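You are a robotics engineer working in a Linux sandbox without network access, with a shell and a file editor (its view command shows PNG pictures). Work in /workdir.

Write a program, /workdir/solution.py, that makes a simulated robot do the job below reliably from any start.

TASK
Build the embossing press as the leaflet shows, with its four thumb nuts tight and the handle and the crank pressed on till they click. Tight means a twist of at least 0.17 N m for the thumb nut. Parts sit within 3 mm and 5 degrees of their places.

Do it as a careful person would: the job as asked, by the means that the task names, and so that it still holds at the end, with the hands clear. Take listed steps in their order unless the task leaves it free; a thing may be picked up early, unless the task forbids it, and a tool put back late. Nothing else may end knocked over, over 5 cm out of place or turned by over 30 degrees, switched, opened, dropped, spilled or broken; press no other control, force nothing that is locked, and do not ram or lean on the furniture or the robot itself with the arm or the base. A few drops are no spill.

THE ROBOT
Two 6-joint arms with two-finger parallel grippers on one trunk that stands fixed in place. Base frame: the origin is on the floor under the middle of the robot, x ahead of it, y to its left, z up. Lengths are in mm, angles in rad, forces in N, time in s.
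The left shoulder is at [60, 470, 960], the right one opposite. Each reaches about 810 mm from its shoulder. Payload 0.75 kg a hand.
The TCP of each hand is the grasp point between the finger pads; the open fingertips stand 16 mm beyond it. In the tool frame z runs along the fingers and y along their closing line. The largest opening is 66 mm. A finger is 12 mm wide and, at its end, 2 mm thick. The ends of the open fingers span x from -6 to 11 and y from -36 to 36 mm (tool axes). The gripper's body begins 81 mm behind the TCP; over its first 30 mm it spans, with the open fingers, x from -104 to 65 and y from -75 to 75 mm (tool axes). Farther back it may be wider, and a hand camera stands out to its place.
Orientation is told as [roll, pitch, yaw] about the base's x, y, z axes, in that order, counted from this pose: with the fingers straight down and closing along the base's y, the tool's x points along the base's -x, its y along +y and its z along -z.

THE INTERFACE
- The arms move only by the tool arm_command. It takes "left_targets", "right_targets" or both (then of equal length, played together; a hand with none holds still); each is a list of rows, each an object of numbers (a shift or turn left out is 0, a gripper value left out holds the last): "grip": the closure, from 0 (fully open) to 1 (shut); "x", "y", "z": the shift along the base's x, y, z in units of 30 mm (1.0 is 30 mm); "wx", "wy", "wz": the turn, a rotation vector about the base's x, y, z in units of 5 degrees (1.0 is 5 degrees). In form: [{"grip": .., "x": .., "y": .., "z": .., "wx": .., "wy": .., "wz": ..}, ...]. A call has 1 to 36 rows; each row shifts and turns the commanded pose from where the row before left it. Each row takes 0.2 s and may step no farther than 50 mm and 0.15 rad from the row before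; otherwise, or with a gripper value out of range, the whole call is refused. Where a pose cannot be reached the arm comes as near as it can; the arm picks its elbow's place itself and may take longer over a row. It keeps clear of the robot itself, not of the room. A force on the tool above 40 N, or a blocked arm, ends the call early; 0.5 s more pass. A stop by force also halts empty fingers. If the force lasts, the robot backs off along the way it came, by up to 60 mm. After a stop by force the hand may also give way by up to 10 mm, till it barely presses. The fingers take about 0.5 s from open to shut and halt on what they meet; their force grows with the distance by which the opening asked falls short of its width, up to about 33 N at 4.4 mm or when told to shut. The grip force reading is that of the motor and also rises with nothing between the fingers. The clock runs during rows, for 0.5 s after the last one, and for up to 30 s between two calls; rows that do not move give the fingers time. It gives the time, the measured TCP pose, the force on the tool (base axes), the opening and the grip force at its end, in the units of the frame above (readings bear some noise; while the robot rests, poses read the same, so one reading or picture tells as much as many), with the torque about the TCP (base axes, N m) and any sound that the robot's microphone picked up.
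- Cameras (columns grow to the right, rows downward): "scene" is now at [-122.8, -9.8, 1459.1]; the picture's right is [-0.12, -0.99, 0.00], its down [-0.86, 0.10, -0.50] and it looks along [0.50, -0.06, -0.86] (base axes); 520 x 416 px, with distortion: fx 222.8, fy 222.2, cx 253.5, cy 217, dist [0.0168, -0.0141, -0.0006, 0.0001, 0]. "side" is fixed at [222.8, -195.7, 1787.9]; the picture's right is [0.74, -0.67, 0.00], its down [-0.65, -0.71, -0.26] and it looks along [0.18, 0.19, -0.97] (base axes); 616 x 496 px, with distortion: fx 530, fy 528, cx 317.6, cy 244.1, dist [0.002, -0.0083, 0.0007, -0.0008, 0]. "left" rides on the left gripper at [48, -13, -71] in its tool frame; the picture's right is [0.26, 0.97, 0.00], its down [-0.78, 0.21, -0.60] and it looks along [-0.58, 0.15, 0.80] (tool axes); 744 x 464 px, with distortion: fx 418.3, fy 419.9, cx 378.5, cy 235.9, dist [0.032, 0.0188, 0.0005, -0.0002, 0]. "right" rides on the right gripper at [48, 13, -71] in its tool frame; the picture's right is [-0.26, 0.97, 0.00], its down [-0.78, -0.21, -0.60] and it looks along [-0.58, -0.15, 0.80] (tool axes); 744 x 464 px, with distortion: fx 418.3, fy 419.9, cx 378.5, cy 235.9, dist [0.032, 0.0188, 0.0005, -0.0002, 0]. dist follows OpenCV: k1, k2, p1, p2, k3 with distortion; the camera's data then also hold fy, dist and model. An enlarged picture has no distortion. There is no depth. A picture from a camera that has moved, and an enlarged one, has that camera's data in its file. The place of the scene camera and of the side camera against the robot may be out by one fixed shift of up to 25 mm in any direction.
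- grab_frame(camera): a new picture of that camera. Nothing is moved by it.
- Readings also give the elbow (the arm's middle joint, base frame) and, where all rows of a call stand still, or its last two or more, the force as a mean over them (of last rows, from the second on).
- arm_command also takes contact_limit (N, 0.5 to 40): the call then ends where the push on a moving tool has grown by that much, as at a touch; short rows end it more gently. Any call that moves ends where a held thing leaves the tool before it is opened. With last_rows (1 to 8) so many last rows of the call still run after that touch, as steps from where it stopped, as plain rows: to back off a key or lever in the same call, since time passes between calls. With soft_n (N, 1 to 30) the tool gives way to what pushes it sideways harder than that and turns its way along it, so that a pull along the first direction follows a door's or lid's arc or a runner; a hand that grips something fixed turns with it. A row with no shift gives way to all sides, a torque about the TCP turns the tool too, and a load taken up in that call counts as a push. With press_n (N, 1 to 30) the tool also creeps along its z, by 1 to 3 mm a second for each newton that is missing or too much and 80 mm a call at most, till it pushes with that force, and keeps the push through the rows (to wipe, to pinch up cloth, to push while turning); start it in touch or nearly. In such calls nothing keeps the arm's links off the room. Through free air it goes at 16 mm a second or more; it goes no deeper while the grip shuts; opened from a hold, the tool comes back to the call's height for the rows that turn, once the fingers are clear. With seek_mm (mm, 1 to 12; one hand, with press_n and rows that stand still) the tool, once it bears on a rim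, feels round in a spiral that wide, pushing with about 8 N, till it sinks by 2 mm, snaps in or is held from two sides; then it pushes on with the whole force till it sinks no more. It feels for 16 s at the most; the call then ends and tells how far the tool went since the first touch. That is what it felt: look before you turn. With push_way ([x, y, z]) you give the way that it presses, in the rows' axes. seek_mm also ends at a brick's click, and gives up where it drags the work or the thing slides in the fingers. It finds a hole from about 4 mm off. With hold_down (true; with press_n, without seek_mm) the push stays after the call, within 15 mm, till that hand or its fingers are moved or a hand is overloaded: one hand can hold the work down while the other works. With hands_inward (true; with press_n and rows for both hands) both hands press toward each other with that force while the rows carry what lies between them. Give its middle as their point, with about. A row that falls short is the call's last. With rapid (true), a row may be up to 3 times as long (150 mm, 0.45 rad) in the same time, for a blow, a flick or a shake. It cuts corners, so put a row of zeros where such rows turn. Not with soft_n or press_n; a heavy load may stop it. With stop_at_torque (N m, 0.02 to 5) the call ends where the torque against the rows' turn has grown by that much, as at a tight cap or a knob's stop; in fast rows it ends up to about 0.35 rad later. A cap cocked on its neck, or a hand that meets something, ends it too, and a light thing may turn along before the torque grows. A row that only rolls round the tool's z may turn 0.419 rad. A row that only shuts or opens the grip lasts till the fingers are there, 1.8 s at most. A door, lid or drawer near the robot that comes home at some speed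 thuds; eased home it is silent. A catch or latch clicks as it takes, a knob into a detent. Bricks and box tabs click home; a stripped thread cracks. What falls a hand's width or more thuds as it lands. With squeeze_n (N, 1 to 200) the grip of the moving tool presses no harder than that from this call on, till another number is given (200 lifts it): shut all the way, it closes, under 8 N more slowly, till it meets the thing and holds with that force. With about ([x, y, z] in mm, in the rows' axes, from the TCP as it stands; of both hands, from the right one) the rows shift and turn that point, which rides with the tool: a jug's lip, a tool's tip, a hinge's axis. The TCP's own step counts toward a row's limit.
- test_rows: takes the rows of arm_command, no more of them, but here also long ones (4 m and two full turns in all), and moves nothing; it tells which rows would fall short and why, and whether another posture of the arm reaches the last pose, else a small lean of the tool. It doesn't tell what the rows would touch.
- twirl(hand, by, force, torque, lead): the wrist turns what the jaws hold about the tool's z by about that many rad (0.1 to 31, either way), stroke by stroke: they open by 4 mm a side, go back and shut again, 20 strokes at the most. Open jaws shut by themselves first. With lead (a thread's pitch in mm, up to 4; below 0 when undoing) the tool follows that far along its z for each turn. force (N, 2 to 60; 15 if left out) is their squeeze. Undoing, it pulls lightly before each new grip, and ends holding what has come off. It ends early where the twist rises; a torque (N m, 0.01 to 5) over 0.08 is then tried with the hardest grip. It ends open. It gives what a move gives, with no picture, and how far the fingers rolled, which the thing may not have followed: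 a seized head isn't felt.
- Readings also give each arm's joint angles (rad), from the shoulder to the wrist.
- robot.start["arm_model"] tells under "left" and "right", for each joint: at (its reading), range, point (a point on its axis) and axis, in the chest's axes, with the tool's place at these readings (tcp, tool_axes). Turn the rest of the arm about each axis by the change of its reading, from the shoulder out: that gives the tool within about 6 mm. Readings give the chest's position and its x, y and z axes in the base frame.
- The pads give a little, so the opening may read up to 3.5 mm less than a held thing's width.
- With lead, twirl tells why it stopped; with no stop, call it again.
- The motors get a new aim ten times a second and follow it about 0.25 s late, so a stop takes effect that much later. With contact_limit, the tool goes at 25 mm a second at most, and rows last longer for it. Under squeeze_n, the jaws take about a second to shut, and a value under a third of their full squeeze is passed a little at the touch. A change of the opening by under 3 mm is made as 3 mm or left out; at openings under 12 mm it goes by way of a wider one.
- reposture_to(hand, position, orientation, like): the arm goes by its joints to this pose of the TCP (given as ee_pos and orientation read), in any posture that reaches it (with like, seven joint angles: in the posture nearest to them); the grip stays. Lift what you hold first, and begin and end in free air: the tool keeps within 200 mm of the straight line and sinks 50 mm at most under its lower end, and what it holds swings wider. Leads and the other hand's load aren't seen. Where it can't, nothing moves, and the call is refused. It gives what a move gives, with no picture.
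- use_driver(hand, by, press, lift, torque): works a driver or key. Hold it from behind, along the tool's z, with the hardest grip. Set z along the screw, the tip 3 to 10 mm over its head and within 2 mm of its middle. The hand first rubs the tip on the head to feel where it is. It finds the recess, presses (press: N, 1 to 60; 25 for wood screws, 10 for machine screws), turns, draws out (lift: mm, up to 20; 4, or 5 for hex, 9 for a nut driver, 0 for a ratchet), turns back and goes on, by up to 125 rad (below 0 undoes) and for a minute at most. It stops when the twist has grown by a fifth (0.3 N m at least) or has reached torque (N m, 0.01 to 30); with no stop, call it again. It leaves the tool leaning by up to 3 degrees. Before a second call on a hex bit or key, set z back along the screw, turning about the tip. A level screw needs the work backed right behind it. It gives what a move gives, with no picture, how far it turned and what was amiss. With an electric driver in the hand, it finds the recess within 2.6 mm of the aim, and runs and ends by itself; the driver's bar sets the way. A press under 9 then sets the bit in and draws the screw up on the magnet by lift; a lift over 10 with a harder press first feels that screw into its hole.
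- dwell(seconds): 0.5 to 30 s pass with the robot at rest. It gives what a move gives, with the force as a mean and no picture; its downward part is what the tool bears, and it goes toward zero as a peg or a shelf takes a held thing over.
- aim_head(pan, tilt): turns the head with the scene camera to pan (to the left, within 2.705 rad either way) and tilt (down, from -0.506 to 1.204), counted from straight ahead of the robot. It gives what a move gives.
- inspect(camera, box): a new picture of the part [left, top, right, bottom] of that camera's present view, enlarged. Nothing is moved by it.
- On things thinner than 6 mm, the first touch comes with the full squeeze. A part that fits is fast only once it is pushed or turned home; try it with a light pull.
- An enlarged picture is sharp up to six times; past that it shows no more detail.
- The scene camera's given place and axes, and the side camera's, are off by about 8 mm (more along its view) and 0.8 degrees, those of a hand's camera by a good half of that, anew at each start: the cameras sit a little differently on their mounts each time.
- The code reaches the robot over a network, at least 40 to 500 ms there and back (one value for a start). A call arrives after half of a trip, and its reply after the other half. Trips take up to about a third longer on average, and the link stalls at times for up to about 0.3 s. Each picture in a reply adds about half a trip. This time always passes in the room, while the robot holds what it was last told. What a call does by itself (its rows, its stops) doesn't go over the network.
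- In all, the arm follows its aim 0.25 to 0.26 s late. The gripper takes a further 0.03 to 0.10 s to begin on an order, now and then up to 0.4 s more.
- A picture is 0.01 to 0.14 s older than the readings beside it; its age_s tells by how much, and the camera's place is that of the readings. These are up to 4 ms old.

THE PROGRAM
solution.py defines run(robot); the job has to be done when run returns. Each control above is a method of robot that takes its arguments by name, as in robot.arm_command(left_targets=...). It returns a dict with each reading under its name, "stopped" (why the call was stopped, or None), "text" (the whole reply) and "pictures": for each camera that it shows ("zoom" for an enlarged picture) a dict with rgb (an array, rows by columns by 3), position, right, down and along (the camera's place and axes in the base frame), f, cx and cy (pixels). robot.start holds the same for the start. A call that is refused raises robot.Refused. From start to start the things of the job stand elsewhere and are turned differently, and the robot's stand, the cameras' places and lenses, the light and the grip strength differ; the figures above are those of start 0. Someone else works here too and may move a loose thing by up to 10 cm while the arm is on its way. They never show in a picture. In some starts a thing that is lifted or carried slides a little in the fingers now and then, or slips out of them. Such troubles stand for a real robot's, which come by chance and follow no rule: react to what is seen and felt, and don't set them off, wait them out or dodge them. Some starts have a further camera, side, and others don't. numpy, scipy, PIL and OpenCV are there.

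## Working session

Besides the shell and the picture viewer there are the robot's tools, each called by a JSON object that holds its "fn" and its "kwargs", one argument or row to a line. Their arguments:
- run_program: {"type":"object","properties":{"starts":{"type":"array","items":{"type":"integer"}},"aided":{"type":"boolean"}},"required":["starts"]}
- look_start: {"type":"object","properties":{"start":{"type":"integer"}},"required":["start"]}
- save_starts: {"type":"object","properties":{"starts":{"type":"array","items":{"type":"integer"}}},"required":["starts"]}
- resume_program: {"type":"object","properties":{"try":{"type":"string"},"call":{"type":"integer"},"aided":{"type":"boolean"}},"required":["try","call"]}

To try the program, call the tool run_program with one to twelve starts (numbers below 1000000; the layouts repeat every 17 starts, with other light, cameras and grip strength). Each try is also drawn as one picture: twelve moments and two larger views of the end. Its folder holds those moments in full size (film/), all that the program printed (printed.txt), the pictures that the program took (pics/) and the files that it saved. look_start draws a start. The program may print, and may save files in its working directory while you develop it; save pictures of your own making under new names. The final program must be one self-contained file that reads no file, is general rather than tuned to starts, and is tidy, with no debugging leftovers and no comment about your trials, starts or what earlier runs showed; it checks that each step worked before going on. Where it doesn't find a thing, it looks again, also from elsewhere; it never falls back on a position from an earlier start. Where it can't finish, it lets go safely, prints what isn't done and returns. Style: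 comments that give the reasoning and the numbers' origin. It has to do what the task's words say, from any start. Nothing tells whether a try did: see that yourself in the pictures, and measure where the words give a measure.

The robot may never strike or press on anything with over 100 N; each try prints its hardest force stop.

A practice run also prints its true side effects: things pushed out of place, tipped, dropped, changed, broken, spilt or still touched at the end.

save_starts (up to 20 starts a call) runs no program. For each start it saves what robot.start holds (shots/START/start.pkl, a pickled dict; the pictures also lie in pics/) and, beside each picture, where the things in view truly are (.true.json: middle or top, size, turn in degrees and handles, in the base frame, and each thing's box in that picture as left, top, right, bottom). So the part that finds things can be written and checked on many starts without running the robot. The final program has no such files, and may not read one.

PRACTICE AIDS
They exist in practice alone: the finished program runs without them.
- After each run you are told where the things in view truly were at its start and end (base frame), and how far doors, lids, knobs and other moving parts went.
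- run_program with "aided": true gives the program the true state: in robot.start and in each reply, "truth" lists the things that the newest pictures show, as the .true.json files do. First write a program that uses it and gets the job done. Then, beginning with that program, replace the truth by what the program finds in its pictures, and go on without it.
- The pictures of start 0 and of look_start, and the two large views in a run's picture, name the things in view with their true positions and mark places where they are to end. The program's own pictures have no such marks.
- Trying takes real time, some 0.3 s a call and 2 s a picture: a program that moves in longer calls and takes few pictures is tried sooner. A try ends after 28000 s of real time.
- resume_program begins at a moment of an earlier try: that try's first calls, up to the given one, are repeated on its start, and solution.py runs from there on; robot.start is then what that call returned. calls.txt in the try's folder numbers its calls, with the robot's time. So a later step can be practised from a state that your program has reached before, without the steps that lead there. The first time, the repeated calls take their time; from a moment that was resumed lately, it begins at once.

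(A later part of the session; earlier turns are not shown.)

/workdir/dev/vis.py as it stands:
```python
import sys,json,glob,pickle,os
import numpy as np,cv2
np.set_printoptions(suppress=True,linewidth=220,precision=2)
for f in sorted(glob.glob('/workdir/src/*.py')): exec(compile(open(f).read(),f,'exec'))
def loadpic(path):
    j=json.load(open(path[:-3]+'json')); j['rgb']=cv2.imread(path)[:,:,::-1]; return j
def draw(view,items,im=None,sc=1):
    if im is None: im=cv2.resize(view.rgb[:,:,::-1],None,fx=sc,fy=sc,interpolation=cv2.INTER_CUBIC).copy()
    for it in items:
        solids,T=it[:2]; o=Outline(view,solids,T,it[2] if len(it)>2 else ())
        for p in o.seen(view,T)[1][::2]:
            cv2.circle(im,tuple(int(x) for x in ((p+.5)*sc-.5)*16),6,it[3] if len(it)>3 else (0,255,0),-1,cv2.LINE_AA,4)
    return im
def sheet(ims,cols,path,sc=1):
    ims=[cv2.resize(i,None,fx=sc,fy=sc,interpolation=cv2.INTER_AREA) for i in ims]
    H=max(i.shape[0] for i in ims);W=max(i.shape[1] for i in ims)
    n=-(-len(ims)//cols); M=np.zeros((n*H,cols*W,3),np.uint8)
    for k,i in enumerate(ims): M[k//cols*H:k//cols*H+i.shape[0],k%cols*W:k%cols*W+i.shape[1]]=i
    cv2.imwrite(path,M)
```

```bash
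cd /workdir; ls; wc -l src/*.py; cat dev/mock.py
```

```text
dev
pics
runs
shots
solution.py
src
src_045
src_046
start0
v
   231 src/a_geom.py
   133 src/b_shapes.py
   321 src/c_vision.py
    72 src/d_chain.py
   114 src/e_belief.py
   218 src/f_arm.py
   101 src/g_sight.py
   129 src/h_survey.py
   294 src/i_plan.py
   367 src/j_hands.py
   135 src/k_base.py
   229 src/l_fit.py
   209 src/m_job.py
  2553 total
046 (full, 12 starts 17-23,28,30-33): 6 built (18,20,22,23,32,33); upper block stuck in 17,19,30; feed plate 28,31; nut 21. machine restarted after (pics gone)
# kinematic mock of the whole job on the stored layouts: mock.py [-v] n...
exec(open('/workdir/dev/vis.py').read())
import time,traceback
np.set_printoptions(precision=0)
VERB='-v' in sys.argv
LAY=pickle.load(open('/workdir/dev/layouts.pkl','rb'))
class Bot:
    class Refused(Exception): pass
OUT=[]; ROWS=[0]
def note(s):
    OUT.append(s)
    if VERB: print(s)
def play(self,path,free=True,push=ORIGIN,opening=None,rapid=False):
    assert np.abs(np.diff(np.array([self.q]+list(path)),axis=0)).max()<1.2,'jump'
    self.q=np.array(path[-1]); self.T=self.pose_at(self.q); ROWS[0]+=len(path)+4
    if opening is not None: self.opening=min(opening,66)
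    if norm(push)>23: self.clicks+=1
    self.twist=.5*(self.squeeze==200 and self.opening<30)
def grip(self,o,squeeze=None):
    self.squeeze=squeeze or self.squeeze; self.opening=min(o,66) if o>0 else (self.want or 22.7); self.want=None
Arm.play=play; Arm.grip=grip; Arm.align=lambda s:None; Arm.reposture=lambda s,q:(note("REPOSTURE"),setattr(s,"q",q),play(s,[q])); Arm.want=None
Camera.look=lambda *a,**k:None; Sight.see=lambda *a,**k:True
_c=Hands.close_on
def close_on(self,arm,part,g,sw=0):
    arm.want=g.width-1; r=hand_room(self.obstacles(part),part.T@g.T,g.width+9)
    note('%s:%s%.0f%s'%(part.kind[:3],arm.name[0].upper(),lean_of(part.T@g.T)/DEG,'(%.1f)'%r if r<1 else '')); sw and note('sw%d'%sw); _c(self,arm,part,g,sw)
Hands.close_on=close_on
_p=Hands.put_down
def put_down(self,arm,T): note('>%s'%T[:2,3]); _p(self,arm,T)
Hands.put_down=put_down
_i=Fitter.insert
def insert(self,arm,seat,t):
    T=seat.at(seat.short)@t@inv(seat.part.local); r=hand_room(self.obstacles(seat.part),T,arm.opening+3)
    note('>%.0f%s'%(lean_of(T)/DEG,'(%.1f)'%r if r<1 else '')); _i(self,arm,seat,t); arm.slide(T)
Fitter.insert=insert
_s=Job.stroke
def stroke(self,seat):
    arm,t=_s(self,seat); note('turn:%s%.0f/%.0f'%(arm.name[0].upper(),lean_of(t[0])/DEG,len(t)*7.5)); return arm,t
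Job.stroke=stroke
_pr=Job.press
def press(self,arm,part,face,g,f):
    arm.want=.1; note('press:%s%.0f'%(arm.name[0].upper(),lean_of(part.T@face@g.T)/DEG)); _pr(self,arm,part,face,g,f)
Job.press=press
_r=Mover.route
def route(self,arm,goal,o):
    r=_r(self,arm,goal,o)
    if r[0]>6: note('LACK%.0f'%r[0])
    return r
Mover.route=route
def persist(self,step,*a):
    for self.setbacks in range(2):
        try:
            r=step(*a)
            if step.__name__=='set_base': note('AT %s %.0f'%(self.base.T[:2,3],yaw_of(self.base.T)/DEG))
            return r
        except Trouble as e:
            note('!!%s'%e)
            if VERB: traceback.print_exc()
            self.recover()
    raise Trouble('gave up')
Fitter.persist=persist
def survey(self):
    off=np.array([0,0,TABLE-LAY[self.n][0][1][2,3]])
    for k,T in LAY[self.n]: self.new_part(k,shifted(T,off*(k=='base')))
    self.base=self.parts[0]; self.trays=self.of_kind("small parts' tray")+self.of_kind('tray'); self.table=self.of_kind('table')[0]
    for a in self.arms: a.play=lambda *x,**k:None; a.q=a.postures(pose((300,a.side*400,1080),DOWN))[0]; a.T=a.pose_at(a.q); del a.play
Mover.survey=survey
if os.environ.get('ONLY'):     # kinds that are just put in their seats
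    _m=Fitter.mount
    def mount(self,seat):
        if seat.kind in os.environ['ONLY'].split(','): return _m(self,seat)
        seat.part=[p for p in self.of_kind(seat.kind) if p.holder is None][0]; self.belief.put(seat.part,seat.at(-5.7*(seat.kind=='nut')),NUDGED,self.base)
    Fitter.mount=mount
    if 'nut' not in os.environ['ONLY']: Job.screw_down=lambda s,x:None
    if 'base' not in os.environ['ONLY']:
        def set_base(s): s.base.local=on_top(*s.stand_for_press(Floor(s,s.trays)))
        Bench.set_base=set_base; Mover.calibrate=lambda s:None
if os.environ.get('X'): exec(open(os.environ['X']).read())
for n in [int(a) for a in sys.argv[1:] if a.isdigit()]:
    b=Bot(); b.start=pickle.load(open('/workdir/shots/%d/start.pkl'%n,'rb')); J=Job(b); J.n=n; OUT.clear(); ROWS[0]=0; t=time.time()
    try:
        for s in J.steps():
            if VERB: print('==',s,'%.0fs'%(time.time()-t))
    except Trouble as e: note('FAILED')
    except Exception: note(traceback.format_exc()[-700:])
    print('##',n,'%.0fs cpu %.0fs sim'%(time.time()-t,ROWS[0]*.2),' '.join(OUT).replace(' >','>'),flush=True)
```

```bash
cd /workdir; cat src/b_shapes.py src/j_hands.py
```

```text
# ----------------------------------------------------------------------------------------------
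# The kit. Sizes (mm) were measured on the parts in enlarged pictures. Every part's own axes are
# those it has in the press: x along the rollers toward the crank, z up, the origin under its
# middle (rollers and crank: on the axis).
# ----------------------------------------------------------------------------------------------

SIDES = (-1, 1)
PAIRS = list(itertools.product(SIDES, SIDES))
ORIGIN = np.zeros(3)
STUD_X, STUD_Y, STUD_TOP = 66.0, 26.0, 110.0
PLATE_TOP, PIN_TOP = 16.0, 26.3
FEED_X, FEED_Y, GUARD_X, GUARD_Y = 36.0, 39.0, -88.2, 28.0
FRAME_HEIGHT, SILL, BLOCK_HEIGHT, AXLE = 73.0, 6.0, 28.0, 22.3
TRAY_FLOOR = 6.0


def guide_lips(height, colour):
    return [box((a * 8.7, a * 11.6), (b * 12.5, b * 17), (0, height), colour, pitch=1.5) for a, b in PAIRS]


def roller(colour, radius, end):
    return [rod(X, ORIGIN, (-54, 54), radius, colour), rod(X, ORIGIN, (-80, -54), 5, "steel"),
            rod(X, ORIGIN, (54, end), 5, "steel"), rod(X, ORIGIN, (-88, -80), 15, "white")]


def tray(*holders):
    return joined(box((-155, 155), (-130, 130), (0, TRAY_FLOOR), "wood", pitch=5),
                  *[box((a * 151, a * 155), (-130, 130), (TRAY_FLOOR, 10), "wood", pitch=4) for a in SIDES],
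                  *[box((-151, 151), (b * 126, b * 130), (TRAY_FLOOR, 10), "wood", pitch=4) for b in SIDES], *holders)


SHAPES = {
    "base": joined(
        box((-102, 84), (-62, 62), (2, PLATE_TOP), "teal", 2.0, pitch=3), box((-80, 60), (-40, 40), (0, 2), "teal", pitch=80),
        *[rod(Z, (a * STUD_X, b * STUD_Y, 0), (PLATE_TOP, STUD_TOP), 2.5, "steel", (0, 0.8), pitch=3)
          for a, b in PAIRS],
        *[rod(Z, (a * FEED_X, b * FEED_Y, 0), (PLATE_TOP, PIN_TOP), 2.3, "steel", (0, 0.8)) for a, b in PAIRS],
        *[rod(Z, (GUARD_X, b * GUARD_Y, 0), (PLATE_TOP, PIN_TOP), 2.3, "steel", (0, 0.8)) for b in SIDES]),
    "frame": joined(
        *[box((-8, 8), (b * 13.2, b * 36), (0, FRAME_HEIGHT), "teal", 0.05, [(0, b * STUD_Y, 3.3)]) for b in SIDES],
        box((-8, 8), (-13.2, 13.2), (0, SILL), "teal", 0.05)),
    "block": joined(
        box((-11.6, 11.6), (-5.6, 5.6), (0, 17.3), "bronze", pitch=1.5),
        *[box((-11.6, 11.6), (b * 5.6, b * 12.5), (0, BLOCK_HEIGHT), "bronze", pitch=1.5) for b in SIDES],
        *guide_lips(BLOCK_HEIGHT, "bronze")),
    "pad": joined(box((-11.6, 11.6), (-12.5, 12.5), (0, 10), "black", pitch=1.5), *guide_lips(10, "black")),
    "steel roller": joined(*roller("steel", 13.5, 83), rod(X, ORIGIN, (83, 99), 4, "steel", (0, 1))),
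    "brass roller": joined(*roller("brass", 13.2, 80)),
    "guard": joined(
        box((-8.5, -5.5), (-20.5, 20.5), (0, 76), "red", 0.6),
        box((-5.5, 8.5), (-20.5, 20.5), (74, 76), "red", 0.6),
        *[box((-5.5, 8.5), (b * 18.5, b * 20.5), (0, 74), "red", 0.6) for b in SIDES],
        *[rod(Z, (-0.5, b * GUARD_Y, 0), (0, 14), 7, "red", bore=3.3) for b in SIDES]),
    "feed plate": joined(
        box((-50, 50), (-22, 22), (31, 41), "white", 1.0),
        *[rod(Z, (a * FEED_X, 0, 0), (0, 31), 7, "white", bore=3.3) for a in SIDES]),
    "bridge": joined(
        box((-52, 52), (-22, 22), (0, 8), "teal", holes=[(a * 30, 0, 3.4) for a in SIDES]),
        *[box((a * 52, a * 78), (-36, 36), (0, 8), "teal", holes=[(a * STUD_X, b * STUD_Y, 3.5) for b in SIDES])
          for a in SIDES]),
    "nut": joined(rod(Z, ORIGIN, (4, 14), 12.2, "yellow", bore=3.3, pitch=1.5), rod(Z, ORIGIN, (0, 4), 6, "yellow")),
    "handle": joined(
        box((-38.2, 38.2), (-7, 7), (21.3, 31), "black", 2.5),
        *[box((a * 22.2, a * 37.8), (-7, 7), (0, 23.3), "black", 1.2) for a in SIDES],
        *[rod(Z, (a * 30, 0, 0), (-6.5, 0), 2.8, "black", (0.3, 0)) for a in SIDES]),
    "crank": joined(
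        rod(X, ORIGIN, (0, 14.2), 8, "black", bore=4.3),
        box((14.2, 20.2), (-7.8, 7.8), (-41, 8), "black", 2),
        rod(X, (0, 0, -33), (20.2, 44.2), 7.8, "red", (0, 2.3))),
    "tray": tray(),
    "small parts' tray": tray(*[box((x - 6, x + 6), (b * 3.5 - 93, b * 8.5 - 93), (TRAY_FLOOR, 13), "wood")
                                for x in (68, 128) for b in SIDES]),
    "leaflet": placed([box((0, 3), (-210, 210), (0, 310), "white", pitch=8)], turn(Y * 32 * DEG)),
    "table": [box((0, 700), (-400, 400), (-25, 0), "steel", pitch=8)],     # its origin is on the near edge
}
KIT = {"frame": 2, "guard": 1, "bridge": 1, "feed plate": 2, "brass roller": 1, "steel roller": 1, "crank": 1,
       "block": 4, "nut": 4, "handle": 1, "pad": 2}       # tall and plain ones first, as they hide the others

# Which of a part's directions can be up when it lies by itself; the first are those in which it is laid out.
RESTS = {"frame": [Z, X, Y, -Z], "block": [Z, -Z, X, Y], "pad": [Z, X, Y], "nut": [Z, -Z, X],
         "crank": [Y, -Y, (0.92, 0, 0.4)], "guard": [Z, X, -X, (0, 0.98, 0.2), (0, -0.98, 0.2)],
         "feed plate": [Z, -Z, (0, 0.9, 0.42)], "handle": [Y, Z, -Z]}
# The turns after which a part is as before.
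HALF_TURNS = [np.eye(4), turn(Z * np.pi)]
LIKE = {"tray": HALF_TURNS, "frame": HALF_TURNS, "block": HALF_TURNS, "pad": HALF_TURNS, "feed plate": HALF_TURNS,
        "bridge": HALF_TURNS, "handle": HALF_TURNS, "nut": [turn(Z * k * np.pi / 6) for k in range(12)]}


def corners_of(solids):
    return np.concatenate([s.corners for s in solids])


def middle_of(solids):
    corners = corners_of(solids)
    return (corners.min(0) + corners.max(0)) / 2


def resting(kind, up, place, yaw):
    """The pose of a part that lies with that direction up, its middle over the place."""
    axis = np.cross(up, Z)
    R = rot(Z * yaw) @ rot((unit(axis) if axis.any() else X) * np.arccos(unit(up)[2]))
    corners = corners_of(SHAPES[kind]) @ R.T
    low, high = corners.min(0), corners.max(0)
    return pose(place - np.r_[(low + high)[:2] / 2, low[2]], R)


TIP = 16.0      # the fingertips stand this far beyond the TCP


def finger(side):
    """A shut finger in the tool's axes, as the hand camera shows it: a wedge, its knuckle and its foot."""
    wedge = [(-1.3, 0.1, TIP), (8.6, 0.1, TIP), (-1.3, 2.05, TIP), (8.6, 2.05, TIP),
             (-26.7, 7.1, -56.7), (23.5, 7.1, -56.4), (-26.7, 18.3, -56.7), (23.5, 32.4, -56.4)]
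    knuckle = [(16.3 + 11.3 * np.cos(a), y, -50.5 + 11.3 * np.sin(a))
               for a in np.linspace(-0.9, 1.3, 6) for y in (6.7, 26.5)] + [(3, 6.7, -66), (3, 26.5, -66)]
    foot = box((-30, 28), (side * 7, side * 35), (-81, -58), "black")
    return [hull(np.array(corners) * (1, side, 1), "black") for corners in (wedge, knuckle)] + [foot]


FINGERS = {side: finger(side) for side in SIDES}


@functools.cache
def fingers(opening):
    return [s for side in SIDES for s in placed(FINGERS[side], pose(Y * side * opening / 2))]


# The rest of a hand: the fingers' rail, the housings on both sides, and the wrist.
PALM = [box((-40, 40), (-75, 75), (-125, -81), "black"),
        box((-104, -30), (-26, 26), (-150, -70), "black"), box((25, 68), (-35, 35), (-115, -64), "black"),
        box((-45, 45), (-45, 45), (-235, -125), "black")]


# ----------------------------------------------------------------------------------------------
# Ways to hold each part, and plans that bring it from where it lies to where it belongs. Where no
# grasp suits both ends, the part is set down on the way and taken anew, by either arm.
# ----------------------------------------------------------------------------------------------

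PAD = np.array([3.65, 0, 12])       # the middle of where the fingertips touch, in the tool's axes
STEEPEST = 70 * DEG                 # at more lean the hand's body comes too near the table
ALL_ROUND, FROM_ABOVE = np.arange(-180, 180, 7.5), np.arange(-60, 61, 7.5)
# What a part may do in the fingers: creep, slide a little, or swing round.
SLIPS = spread(0.2, 0.2, 0.3, 0.3), spread(2, 3, 3, 3), spread(4, 6, 10, 6)


class Grasp:
    """The tool's pose in a part's axes: its pads at a point, closing along y when yaw is 0,
    leaning about the closing line, and tipped across it (degrees)."""

    def __init__(self, point, width, yaw=0.0, lean=0.0, tip=0.0, cost=0.0, pad=PAD):
        axes = rot(Z * yaw * DEG) @ DOWN @ rot(X * tip * DEG) @ rot(Y * lean * DEG)
        self.T, self.width, self.cost = pose(point, axes) @ pose(-pad), width, cost


def pinches(axis, width, points, cost=0.0, tips=(0, -5, 5, -10, 10), leans=ALL_ROUND):
    """Grasps on two flat faces across an axis. The fingers' faces slant by 5.6 degrees, so a small tip is harmless."""
    return [Grasp(point, width, 90 * (axis is X) + half, lean, (90 + half) * (axis is Z) + tip, cost + (tip / 6) ** 2)
            for point in points for half in (0, 180) for tip in tips for lean in leans]


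def round_pinches(width, points, depth, tips, leans=FROM_ABOVE, cost=0.0):
    """Grasps on a rod along x, with the pads that far past its axis."""
    return [Grasp(point, width, half, lean, tip, cost, PAD - Z * depth)
            for point in points for half in (0, 180) for tip in tips for lean in leans]


def roller_grasps(width):
    return (round_pinches(width, [ORIGIN], 4, range(-30, 31, 10))
            + round_pinches(width, [ORIGIN], 1, range(-50, 51, 5), FROM_ABOVE[4:-4], 1))


def plate_grasps(side):
    """An upright finger would meet the brass roller, so the hand is tipped away from it, just so
    far that it shuts along the diagonal of the plate's section: that gives the plate no twist."""
    return [Grasp((0, 0, 36), 44.7, half, lean, 13 * side, pad=PAD - 2 * Z) for half in (0, 180) for lean in FROM_ABOVE[3:-3]]


GRASPS = {
    "frame": pinches(X, 16, [(0, b * STUD_Y, 55) for b in SIDES]) + pinches(Y, 22.8, [(0, b * 24.6, 60) for b in SIDES], 1),
    "block": pinches(X, 23.2, [(0, 0, 14)]) + pinches(X, 23.2, [(0, 0, 16.5)], 0.5) + pinches(Y, 34, [(0, 0, 14)], 6, [0]),
    "pad": pinches(X, 23.2, [(0, 0, 9)], leans=FROM_ABOVE) + pinches(X, 23.2, [(0, 0, 6)], 1)
           + pinches(Y, 34, [(a * 9, 0, 6) for a in SIDES], 6, [0]),
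    "steel roller": roller_grasps(27),
    "brass roller": roller_grasps(26.4),
    "guard": pinches(Y, 41, [(0, 0, 62), (0, 0, 68)]) + pinches(X, 17, [(0, b * 18, 70) for b in SIDES], 3, [0]),
    "feed plate": plate_grasps(1) + plate_grasps(-1) + pinches(Y, 44, [(0, 0, 35)], leans=FROM_ABOVE),
    "bridge": pinches(Y, 44, [(0, 0, 3)], leans=FROM_ABOVE) + pinches(Y, 44, [(0, 0, 5)], 0.3, leans=FROM_ABOVE),
    "nut": [Grasp((0, 0, 6.5 + abs(lean) / 20), 23.6, yaw, lean) for yaw in range(0, 360, 15) for lean in FROM_ABOVE]
           + [Grasp((0, 0, 9), 23.6, yaw, lean, cost=2) for yaw in range(0, 360, 30) for lean in ALL_ROUND],
    "handle": pinches(Y, 14, [(0, 0, 26)], leans=FROM_ABOVE)
              + pinches(Z, 9.7, [(x, 2 * b, 26) for x in (0, -8, 8, -15, 15) for b in SIDES], tips=(0, -7, 7))
              + pinches(Z, 37.5, [(a * 30, b, 12.25) for a, b in PAIRS], 4, [0])
              + pinches(X, 15.6, [(a * 30, b, z) for a, b in PAIRS for z in (4, 6, 8)], tips=[0]),
    "crank": pinches(Y, 16, [(11, 0, 0)], leans=ALL_ROUND[12:-11])
             + round_pinches(15.6, [(36, 0, -33)], -1, range(-180, 180, 10)),
}
# Which side may be up when a part is set down, if not just its top.
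STANDS = {"frame": [Z, X, -X, Y, -Y], "block": [Z, Y, -Y, X, -Z], "pad": [Z, Y, X], "guard": [Z, X, -X],
          "nut": RESTS["nut"], "crank": RESTS["crank"], "handle": [Y, -Y]}
FINGER_CORNERS, PALM_CORNERS = corners_of(fingers(0)), corners_of(PALM)


@functools.cache
def grasps_for(kind):
    """Those grasps in which the hand meets the part with its pads alone."""
    part = cloud(SHAPES[kind], 2)
    return [grasp for grasp in GRASPS[kind] if gap(fingers(grasp.width + 4) + PALM, grasp.T, part) > 0]


class Halt:
    """A pose at which a part is taken or let go, and the shift by which it leaves or comes."""

    def __init__(self, T, away=30 * Z, spare=9.0, toll=0.0, floor=TABLE, swing=0):
        self.T, self.poses, self.floor, self.swing = T, np.array([T, shifted(T, away)]), floor, swing
        self.spare, self.toll = spare + 0.5 * abs(swing), toll     # how far the fingers must be able to open, and a cost
        self.known_for = self.over_floor = self.costs = None       # what the grasps cost here, once worked out

    def askew(self, grips):
        """The fingers may come askew by the swing (degrees), and turn the part by shutting."""
        R = rot(self.T[2, :3] * self.swing * DEG)
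        pads, turned = grips[..., :3, :3] @ PAD + grips[..., :3, 3], pose(axes=R) @ grips
        turned[..., :3, 3] += pads - pads @ R.T
        return turned

    def tool(self, grasp):
        return self.T @ self.askew(grasp.T)

    def floor_room(self, grips, widths):
        up = self.T[2] @ grips
        tips = (up[:, :3] @ FINGER_CORNERS.T).min(1) - np.abs(up[:, 1]) * (widths + self.spare) / 2
        return up[:, 3] - self.floor + np.minimum(tips, (up[:, :3] @ PALM_CORNERS.T).min(1) - 8)


def cramp(room):
    """The cost of having only so much room; the soft arm puts up with a little overlap."""
    return np.where(room > -2.5, 2 * np.maximum(1.5 - room, 0), np.inf)


def cheapest(costs, tolls, goals, legs):
    """The cheapest way from halt 0 to one of the halts 1 to goals, given what each hold costs at
    each halt: its cost, and for each leg the first halt, the hold and the last halt."""
    spent = np.array([0] + [np.inf] * (len(costs) - 1), costs.dtype)
    ways, best = [[]] * len(costs), (np.inf, [])
    for _ in range(legs):
        reached = np.r_[0, np.flatnonzero(spent + tolls.min() < best[0])]
        taken = spent[reached, None] + costs[reached]
        brought = taken.min(0) + costs
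        holds, spent = brought.argmin(1), brought.min(1) + tolls
        sources = reached[taken[:, holds].argmin(0)]
        ways = [ways[source] + [(source, hold, halt)] for halt, (source, hold) in enumerate(zip(sources, holds))]
        best = min(best, *zip(spent[1:1 + goals], ways[1:]), key=lambda way: way[0])
        spent[:1 + goals] = np.inf
    return best


def hand_room(obstacles, T, opening):
    """The hand's clearance; its body is less well placed than its fingertips and wants 6 mm more."""
    return min(obstacles.clearance(fingers(opening), T), obstacles.clearance(PALM, T) - 6)


class Floor:
    """How far each place on the table is from its edges and from the given things, in cells of 2 mm."""

    def __init__(self, survey, things):
        cells = WORKPLACE[0] + 2 * np.mgrid[:310, :620, :1].T[0]
        behind = cells[..., 0] > max(tray_.corners[:, 0].max() for tray_ in survey.trays)      # not the job's room
        free = (survey.on_table(cells) & ~behind).astype(np.uint8).copy()
        for thing in (thing for thing in things if not thing.lost):
            cv2.fillConvexPoly(free, cv2.convexHull(((thing.corners - WORKPLACE[0])[:, :2] / 2).astype(np.int32)), 0)
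        self.distance = 2 * (cv2.distanceTransform(free, cv2.DIST_L2, 5) - cv2.distanceTransform(1 - free, cv2.DIST_L2, 5))

    def room(self, x, y):
        return self.distance[np.clip((y - WORKPLACE[0, 1]) / 2, 0, 619).astype(int),
                             np.clip((x - WORKPLACE[0, 0]) / 2, 0, 309).astype(int)]


class Hands(Mover):
    def __init__(self, robot):
        super().__init__(robot)
        self.setbacks, self.chance = 0, np.random.default_rng(0)
        self.homes = {}     # where each part was first taken from, as it can always go back there

    def liking(self, grasps):
        """The grasps' own costs, shuffled a little after a setback so that another is tried."""
        return np.array([grasp.cost for grasp in grasps]) + self.chance.random(len(grasps)) * min(self.setbacks, 3)

    def holding_costs(self, poses, grips, extra):
        """For each arm and each of the grips (tool poses), what it costs to hold a thing at all these poses."""
        leans = lean_of(poses[0] @ grips)
        usable = (leans < STEEPEST) & np.isfinite(extra)
        tools = poses[:, None] @ grips[usable]
        tools = np.r_[tools, backed(tools[:1], 55)]
        costs = np.full((2, len(grips)), np.inf)
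        for row, arm in zip(costs, self.arms):
            q, room = arm.postures(tools)
            jumps = np.where(np.abs(q - q[0]).max((0, 2), initial=0) < 2.5, 0, np.inf)    # round the end of a joint's range
            row[usable] = strain(q, room).max(0) + jumps + 2 * leans[usable] + 2 * leans[usable] ** 2
        return costs + extra

    def spots(self, part, *shun):
        """A few free and level places to set the part down at, in all turns that fit there. The far
        part of the left tray and all of the right one bear holders, so they aren't used."""
        floor = Floor(self, [p for p in (*self.parts, *shun) if p not in (part, self.table, self.trays[0])])
        places = np.mgrid[280:660:15, -300:560:15, :1].reshape(3, -1).T
        stands = [resting(part.kind, up, ORIGIN, yaw * DEG) for up in STANDS.get(part.kind, [Z]) for yaw in range(0, 360, 20)]
        outline = np.r_[corners_of(part.solids)[::2], cloud(part.solids, 8)[:, :3]]
        feet = [apply(T, outline) for T in stands]
        rooms = np.array([floor.room(places[:, :1] + foot[:, 0], places[:, 1:2] + foot[:, 1]).min(1) for foot in feet]).T
        far = np.max([norm((places - arm.chain.shoulder)[:, :2]) for arm in self.arms], axis=0)
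        chosen, halts = {}, []
        for index in np.argsort(0.15 * far - np.minimum(rooms, 45).mean(1)):
            place = places[index]
            if len(chosen) == 10 or any(norm(place - other) < 60 for other in chosen.values()):
                continue
            for k in np.flatnonzero(rooms[index] > 15):
                level, plain = self.ground(place + 1.1 * feet[k])
                if plain and (level == TABLE or apply(inv(self.trays[0].T), place + feet[k])[:, 0].max() < 50):
                    chosen[index], toll = place, 0.06 * max(45 - rooms[index, k], 0)
                    halts.append(Halt(shifted(stands[k], place + Z * level), toll=toll, floor=level))
        return halts

    def plan(self, part, goals, spots=(), swing=0):
        """The cost of the best way to one of the goals, and its first leg: arm, grasp and where it ends.
        Clearances are slow to work out, so only those of the way that looks best are, till it stays best."""
        grasps, halts = list(grasps_for(part.kind)), [Halt(part.T, swing=swing), *goals, *spots]
        checked = {(0, len(grasps))}
        if part.holder in self.arms:
            grasps.append(Grasp(ORIGIN, part.holder.opening + 1))
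            grasps[-1].T = inv(part.local)
        grips, widths = np.array([grasp.T for grasp in grasps]), np.array([grasp.width for grasp in grasps])
        own = self.liking(grasps)
        for halt in halts:
            if halt.known_for != (len(grips), grips[-1].tobytes()):
                halt.known_for, halt.over_floor = (len(grips), grips[-1].tobytes()), cramp(halt.floor_room(grips, widths))
                halt.costs = self.holding_costs(halt.poses, halt.askew(grips), halt.over_floor)
        costs = np.array([halt.costs + own / 2 for halt in halts], np.float32)
        costs[0, :, widths + halts[0].spare > WIDEST] = np.inf
        if part.kind == "crank":        # held by its knob, it hides the shaft from the hand's camera
            costs[1:1 + len(goals), :, (grips @ np.r_[PAD, 1])[:, 2] < -20] += 15
        if part.holder in self.arms:
            costs[0] = np.inf
            costs[0, self.arms.index(part.holder), -1] = 0
        obstacles, tolls = [self.obstacles(), self.obstacles(part)], np.array([8 + halt.toll for halt in halts], np.float32)
        while len(checked) < 2500:
            total, legs = cheapest(costs.reshape(len(halts), -1), tolls, len(goals), 4 if spots else 1)
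            fresh = {(halt, hold % len(grasps)) for first, hold, last in legs for halt in (first, last)} - checked
            if not legs:
                break
            if not fresh:
                side, index = divmod(legs[0][1], len(grasps))
                return total, self.arms[side], grasps[index], halts[legs[0][2]]
            if len(checked) > 20:       # in a tight place, the next best grasps there are checked in one go
                fresh |= {(halt, index) for halt, _ in fresh for index in np.argsort(costs[halt].min(0))[:12]} - checked
            for halt, index in fresh:
                grasp = grasps[index]
                room = hand_room(obstacles[min(halt, 1)], halts[halt].tool(grasp), grasp.width + halts[halt].spare)
                costs[halt, :, index] += max(cramp(room) - min(halts[halt].over_floor[index], 8) - 2 * (halt > len(goals)), 0)
            checked |= fresh
        return np.inf, None, None, None

    def fetch(self, parts, goals):
        """Get the handiest of these parts into a grasp that suits one of the goals: gives the arm and that goal."""
        for _ in range(6):
            (cost, *leg), part = min(((self.plan(part, goals), part) for part in parts), key=lambda p: p[0][0])
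            swing, spots = 0, self.spots(part) + self.homes.get(part, []) if cost > 20 else ()      # two easy legs cost 20
            for angle in (0, -15, 15, -30, 30, -45, 45):
                if cost > (45 if angle else 20):
                    other, *first = self.plan(part, goals, spots, angle)
                    if other + abs(angle) / 3 < cost:
                        cost, leg, swing = other + abs(angle) / 3, first, angle
            if cost == np.inf:
                if part.holder in self.arms:
                    self.set_aside(part.holder)
                else:
                    self.shove(part)
                break
            arm, grasp, halt = leg
            if arm.held is not part:
                self.take(arm, part, grasp, swing)
            if halt in goals:
                return arm, halt
            self.put_down(arm, halt.T)
            parts = [part]
        raise Trouble(f"there is no way to take the {parts[0].kind}")

    def shove(self, part):
        """Push a part that no grasp suits along with the shut fingertips: toward an arm, and into the open."""
        arm = min(self.arms, key=lambda a: norm(a.chain.shoulder - part.middle))
        outward = unit((part.middle - arm.chain.shoulder) * (1, 1, 0))
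        everything, others, dots = self.obstacles(), self.obstacles(part), cloud(part.body)
        leans = np.array([flat_pose(0, 0, 0, np.arctan2(outward[1], outward[0])) @ turn(-Y * lean * DEG) @ pose(axes=DOWN)
                          @ pose(-PAD) for lean in range(-20, 61, 5)])
        level, pushes = max(part.middle[2], part.corners[:, 2].min() + 8), []
        for angle, offset in itertools.product(np.arange(0, 360, 20) * DEG, range(-30, 31, 15)):
            way, across = rot(Z * angle).T[:2]
            met = np.abs((dots[:, :3] - part.middle) @ across - offset) < dots[:, 3] + 4
            if met.sum() > 4:
                behind = ((part.middle - dots[met, :3]) @ way + dots[met, 3]).max() + 14
                start = np.r_[part.middle[:2], level] + offset * across - behind * way
                tools = np.array([pose(start), pose(start + 55 * way)])[:, None] @ leans
                costs = strain(*arm.postures(tools)).max(0) + 2 * lean_of(leans)
                room = others.clearance(part.solids, shifted(part.T, 30 * way + 2 * Z))
                pushes.append((costs.min() + 4 * way @ outward - room + 3 * self.chance.random(), *tools[:, costs.argmin()]))
        for cost, start, end in sorted(pushes, key=lambda push: push[0]):
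            if cost < np.inf and hand_room(everything, start, 0) > 1 and all(
                    hand_room(others, T, 0) > 1 for T in np.linspace(start, end, 5)):
                self.travel(arm, backed(start, 55), WIDEST)
                was = part.middle
                self.glance(arm.camera, part, NUDGED, SHOVED)
                start, end = (shifted(T, part.middle - was) for T in (start, end))
                arm.grip(0)
                arm.slide(start, pitch=4)
                part.lost = True
                arm.slide(end, pitch=4)
                return arm.slide(backed(end, 55), opening=WIDEST / 3)

    def standoff(self, arm, T):
        """A pose behind T at which the fingers can open wide, so that the camera sees what is between them."""
        obstacles = self.obstacles()
        poses = [backed(T, distance) for distance in (55, 75, 100, 40)]
        return max(poses, key=lambda P: min(hand_room(obstacles, P, WIDEST), 8)
                   + 100 * (arm.reaches(P) and arm.line(arm.postures(P)[0], T) is not None))

    def close_on(self, arm, part, grasp, swing=0):
        """Look at the part from nearby, go in round it, and shut the fingers."""
        planned = Halt(part.T, swing=swing).tool(grasp)
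        self.travel(arm, self.standoff(arm, planned), WIDEST)
        vouched, self.vouched = self.vouched, None      # a shiny part may show poorly from close by
        if not self.glance(arm.camera, part, NUDGED, spread(5, 3, 6, 8)) and part is not vouched:
            self.lose(part)
        halt, obstacles = Halt(part.T, swing=swing), self.obstacles()
        goal = halt.tool(grasp)
        spare = max(halt.spare + np.array([5, 2, -1]), key=lambda s: min(hand_room(obstacles, goal, grasp.width + s), 2))
        if hand_room(obstacles, goal, grasp.width + spare) < -3 or norm(goal[:3, 3] - planned[:3, 3]) > 25:
            raise Trouble(f"the {part.kind} lies otherwise than it seemed")
        arm.slide(backed(goal, max(norm(arm.T[:3, 3] - goal[:3, 3]) - 15, 25)), pitch=5, opening=grasp.width + spare)
        arm.slide(backed(goal, 2), pitch=5)
        arm.settle(goal, 0.9)
        arm.grip(0, FULL_SQUEEZE)
        if abs(arm.opening + 1 - grasp.width) > 3.5:        # the pads give by about 1 mm
            self.belief.unsettle(part, SHOVED)
            raise Trouble(f"the fingers missed the {part.kind}")

    def take(self, arm, part, grasp, swing):
        self.close_on(arm, part, grasp, swing)
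        self.homes.setdefault(part, [Halt(part.T @ like, toll=2) for like in LIKE.get(part.kind, [np.eye(4)])])
        T = Halt(part.T, swing=swing).tool(grasp) @ inv(grasp.T)
        self.belief.put(part, T, spread(1.2 + abs(swing) / 10, 1, 2, 2), arm)
        arm.held, arm.width = part, arm.opening
        self.lift(arm)
        self.glance(arm.camera, part, *SLIPS)

    def lift(self, arm, way=Z):
        """Draw the held part straight out till it is free to go to all sides."""
        part, obstacles = arm.held, self.obstacles(arm.held)
        around = [shifted(part.T, (a * 12, b * 12, 0)) for a, b in PAIRS]
        rise = next((h for h in range(25, 125, 10)
                     if all(obstacles.clearance(part.solids, shifted(T, way * h)) > 6 for T in around)), 125)
        arm.slide(within_reach(arm, shifted(arm.T, way * rise)), pitch=4, free=False)

    def let_go(self, arm):
        """Take the strain off, open a little, and draw the fingers back before they open wide."""
        arm.held = None
        arm.relax()
        arm.grip(arm.opening + 7)
        goal = within_reach(arm, self.standoff(arm, arm.T))
        arm.slide(within_reach(arm, backed(arm.T, 20)), pitch=4, free=False)
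        arm.slide(goal)
        arm.grip(WIDEST)

    def put_down(self, arm, T):
        part = arm.held
        self.travel(arm, within_reach(arm, shifted(T, Z * 25) @ inv(part.local)))
        self.glance(arm.camera, part, *SLIPS)
        arm.settle(shifted(T, Z * 8) @ inv(part.local), 2)
        arm.slide(shifted(T, -Z * 1.5) @ inv(part.local), pitch=2.5, free=False)
        self.belief.put(part, T, spread(2, 0.5, 0.5, 3))
        self.let_go(arm)
        if not self.glance(arm.camera, part, NUDGED, spread(6, 1, 3, 12)):
            self.lose(part)

    def set_aside(self, arm):
        """Lay down a part whose place in the fingers isn't known: lower it at a free spot till it bears."""
        part = arm.held
        reach = norm(part.corners - apply(arm.T, PAD)).max()
        lowest = np.array([flat_pose(*apply(spot.T, middle_of(part.solids))[:2], spot.floor + TIP + 2,
                                     yaw_of(spot.T @ inv(part.local) @ pose(axes=DOWN))) @ pose(axes=DOWN)
                           for spot in self.spots(part) + self.homes[part]])
        costs = sum(strain(*arm.postures(pose(Z * height) @ lowest)) for height in (0, reach))
        goal = lowest[np.argmin(costs + 1e-3 * np.arange(len(costs)))]
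        self.travel(arm, shifted(goal, Z * reach))
        for height in np.arange(0, reach, 6)[::-1]:
            arm.slide(shifted(goal, Z * height), pitch=3, free=False)
            if arm.T[2, 3] > goal[2, 3] + height + 5:
                break
        self.belief.put(part, part.T, SHOVED)
        part.lost = True
        self.let_go(arm)
```

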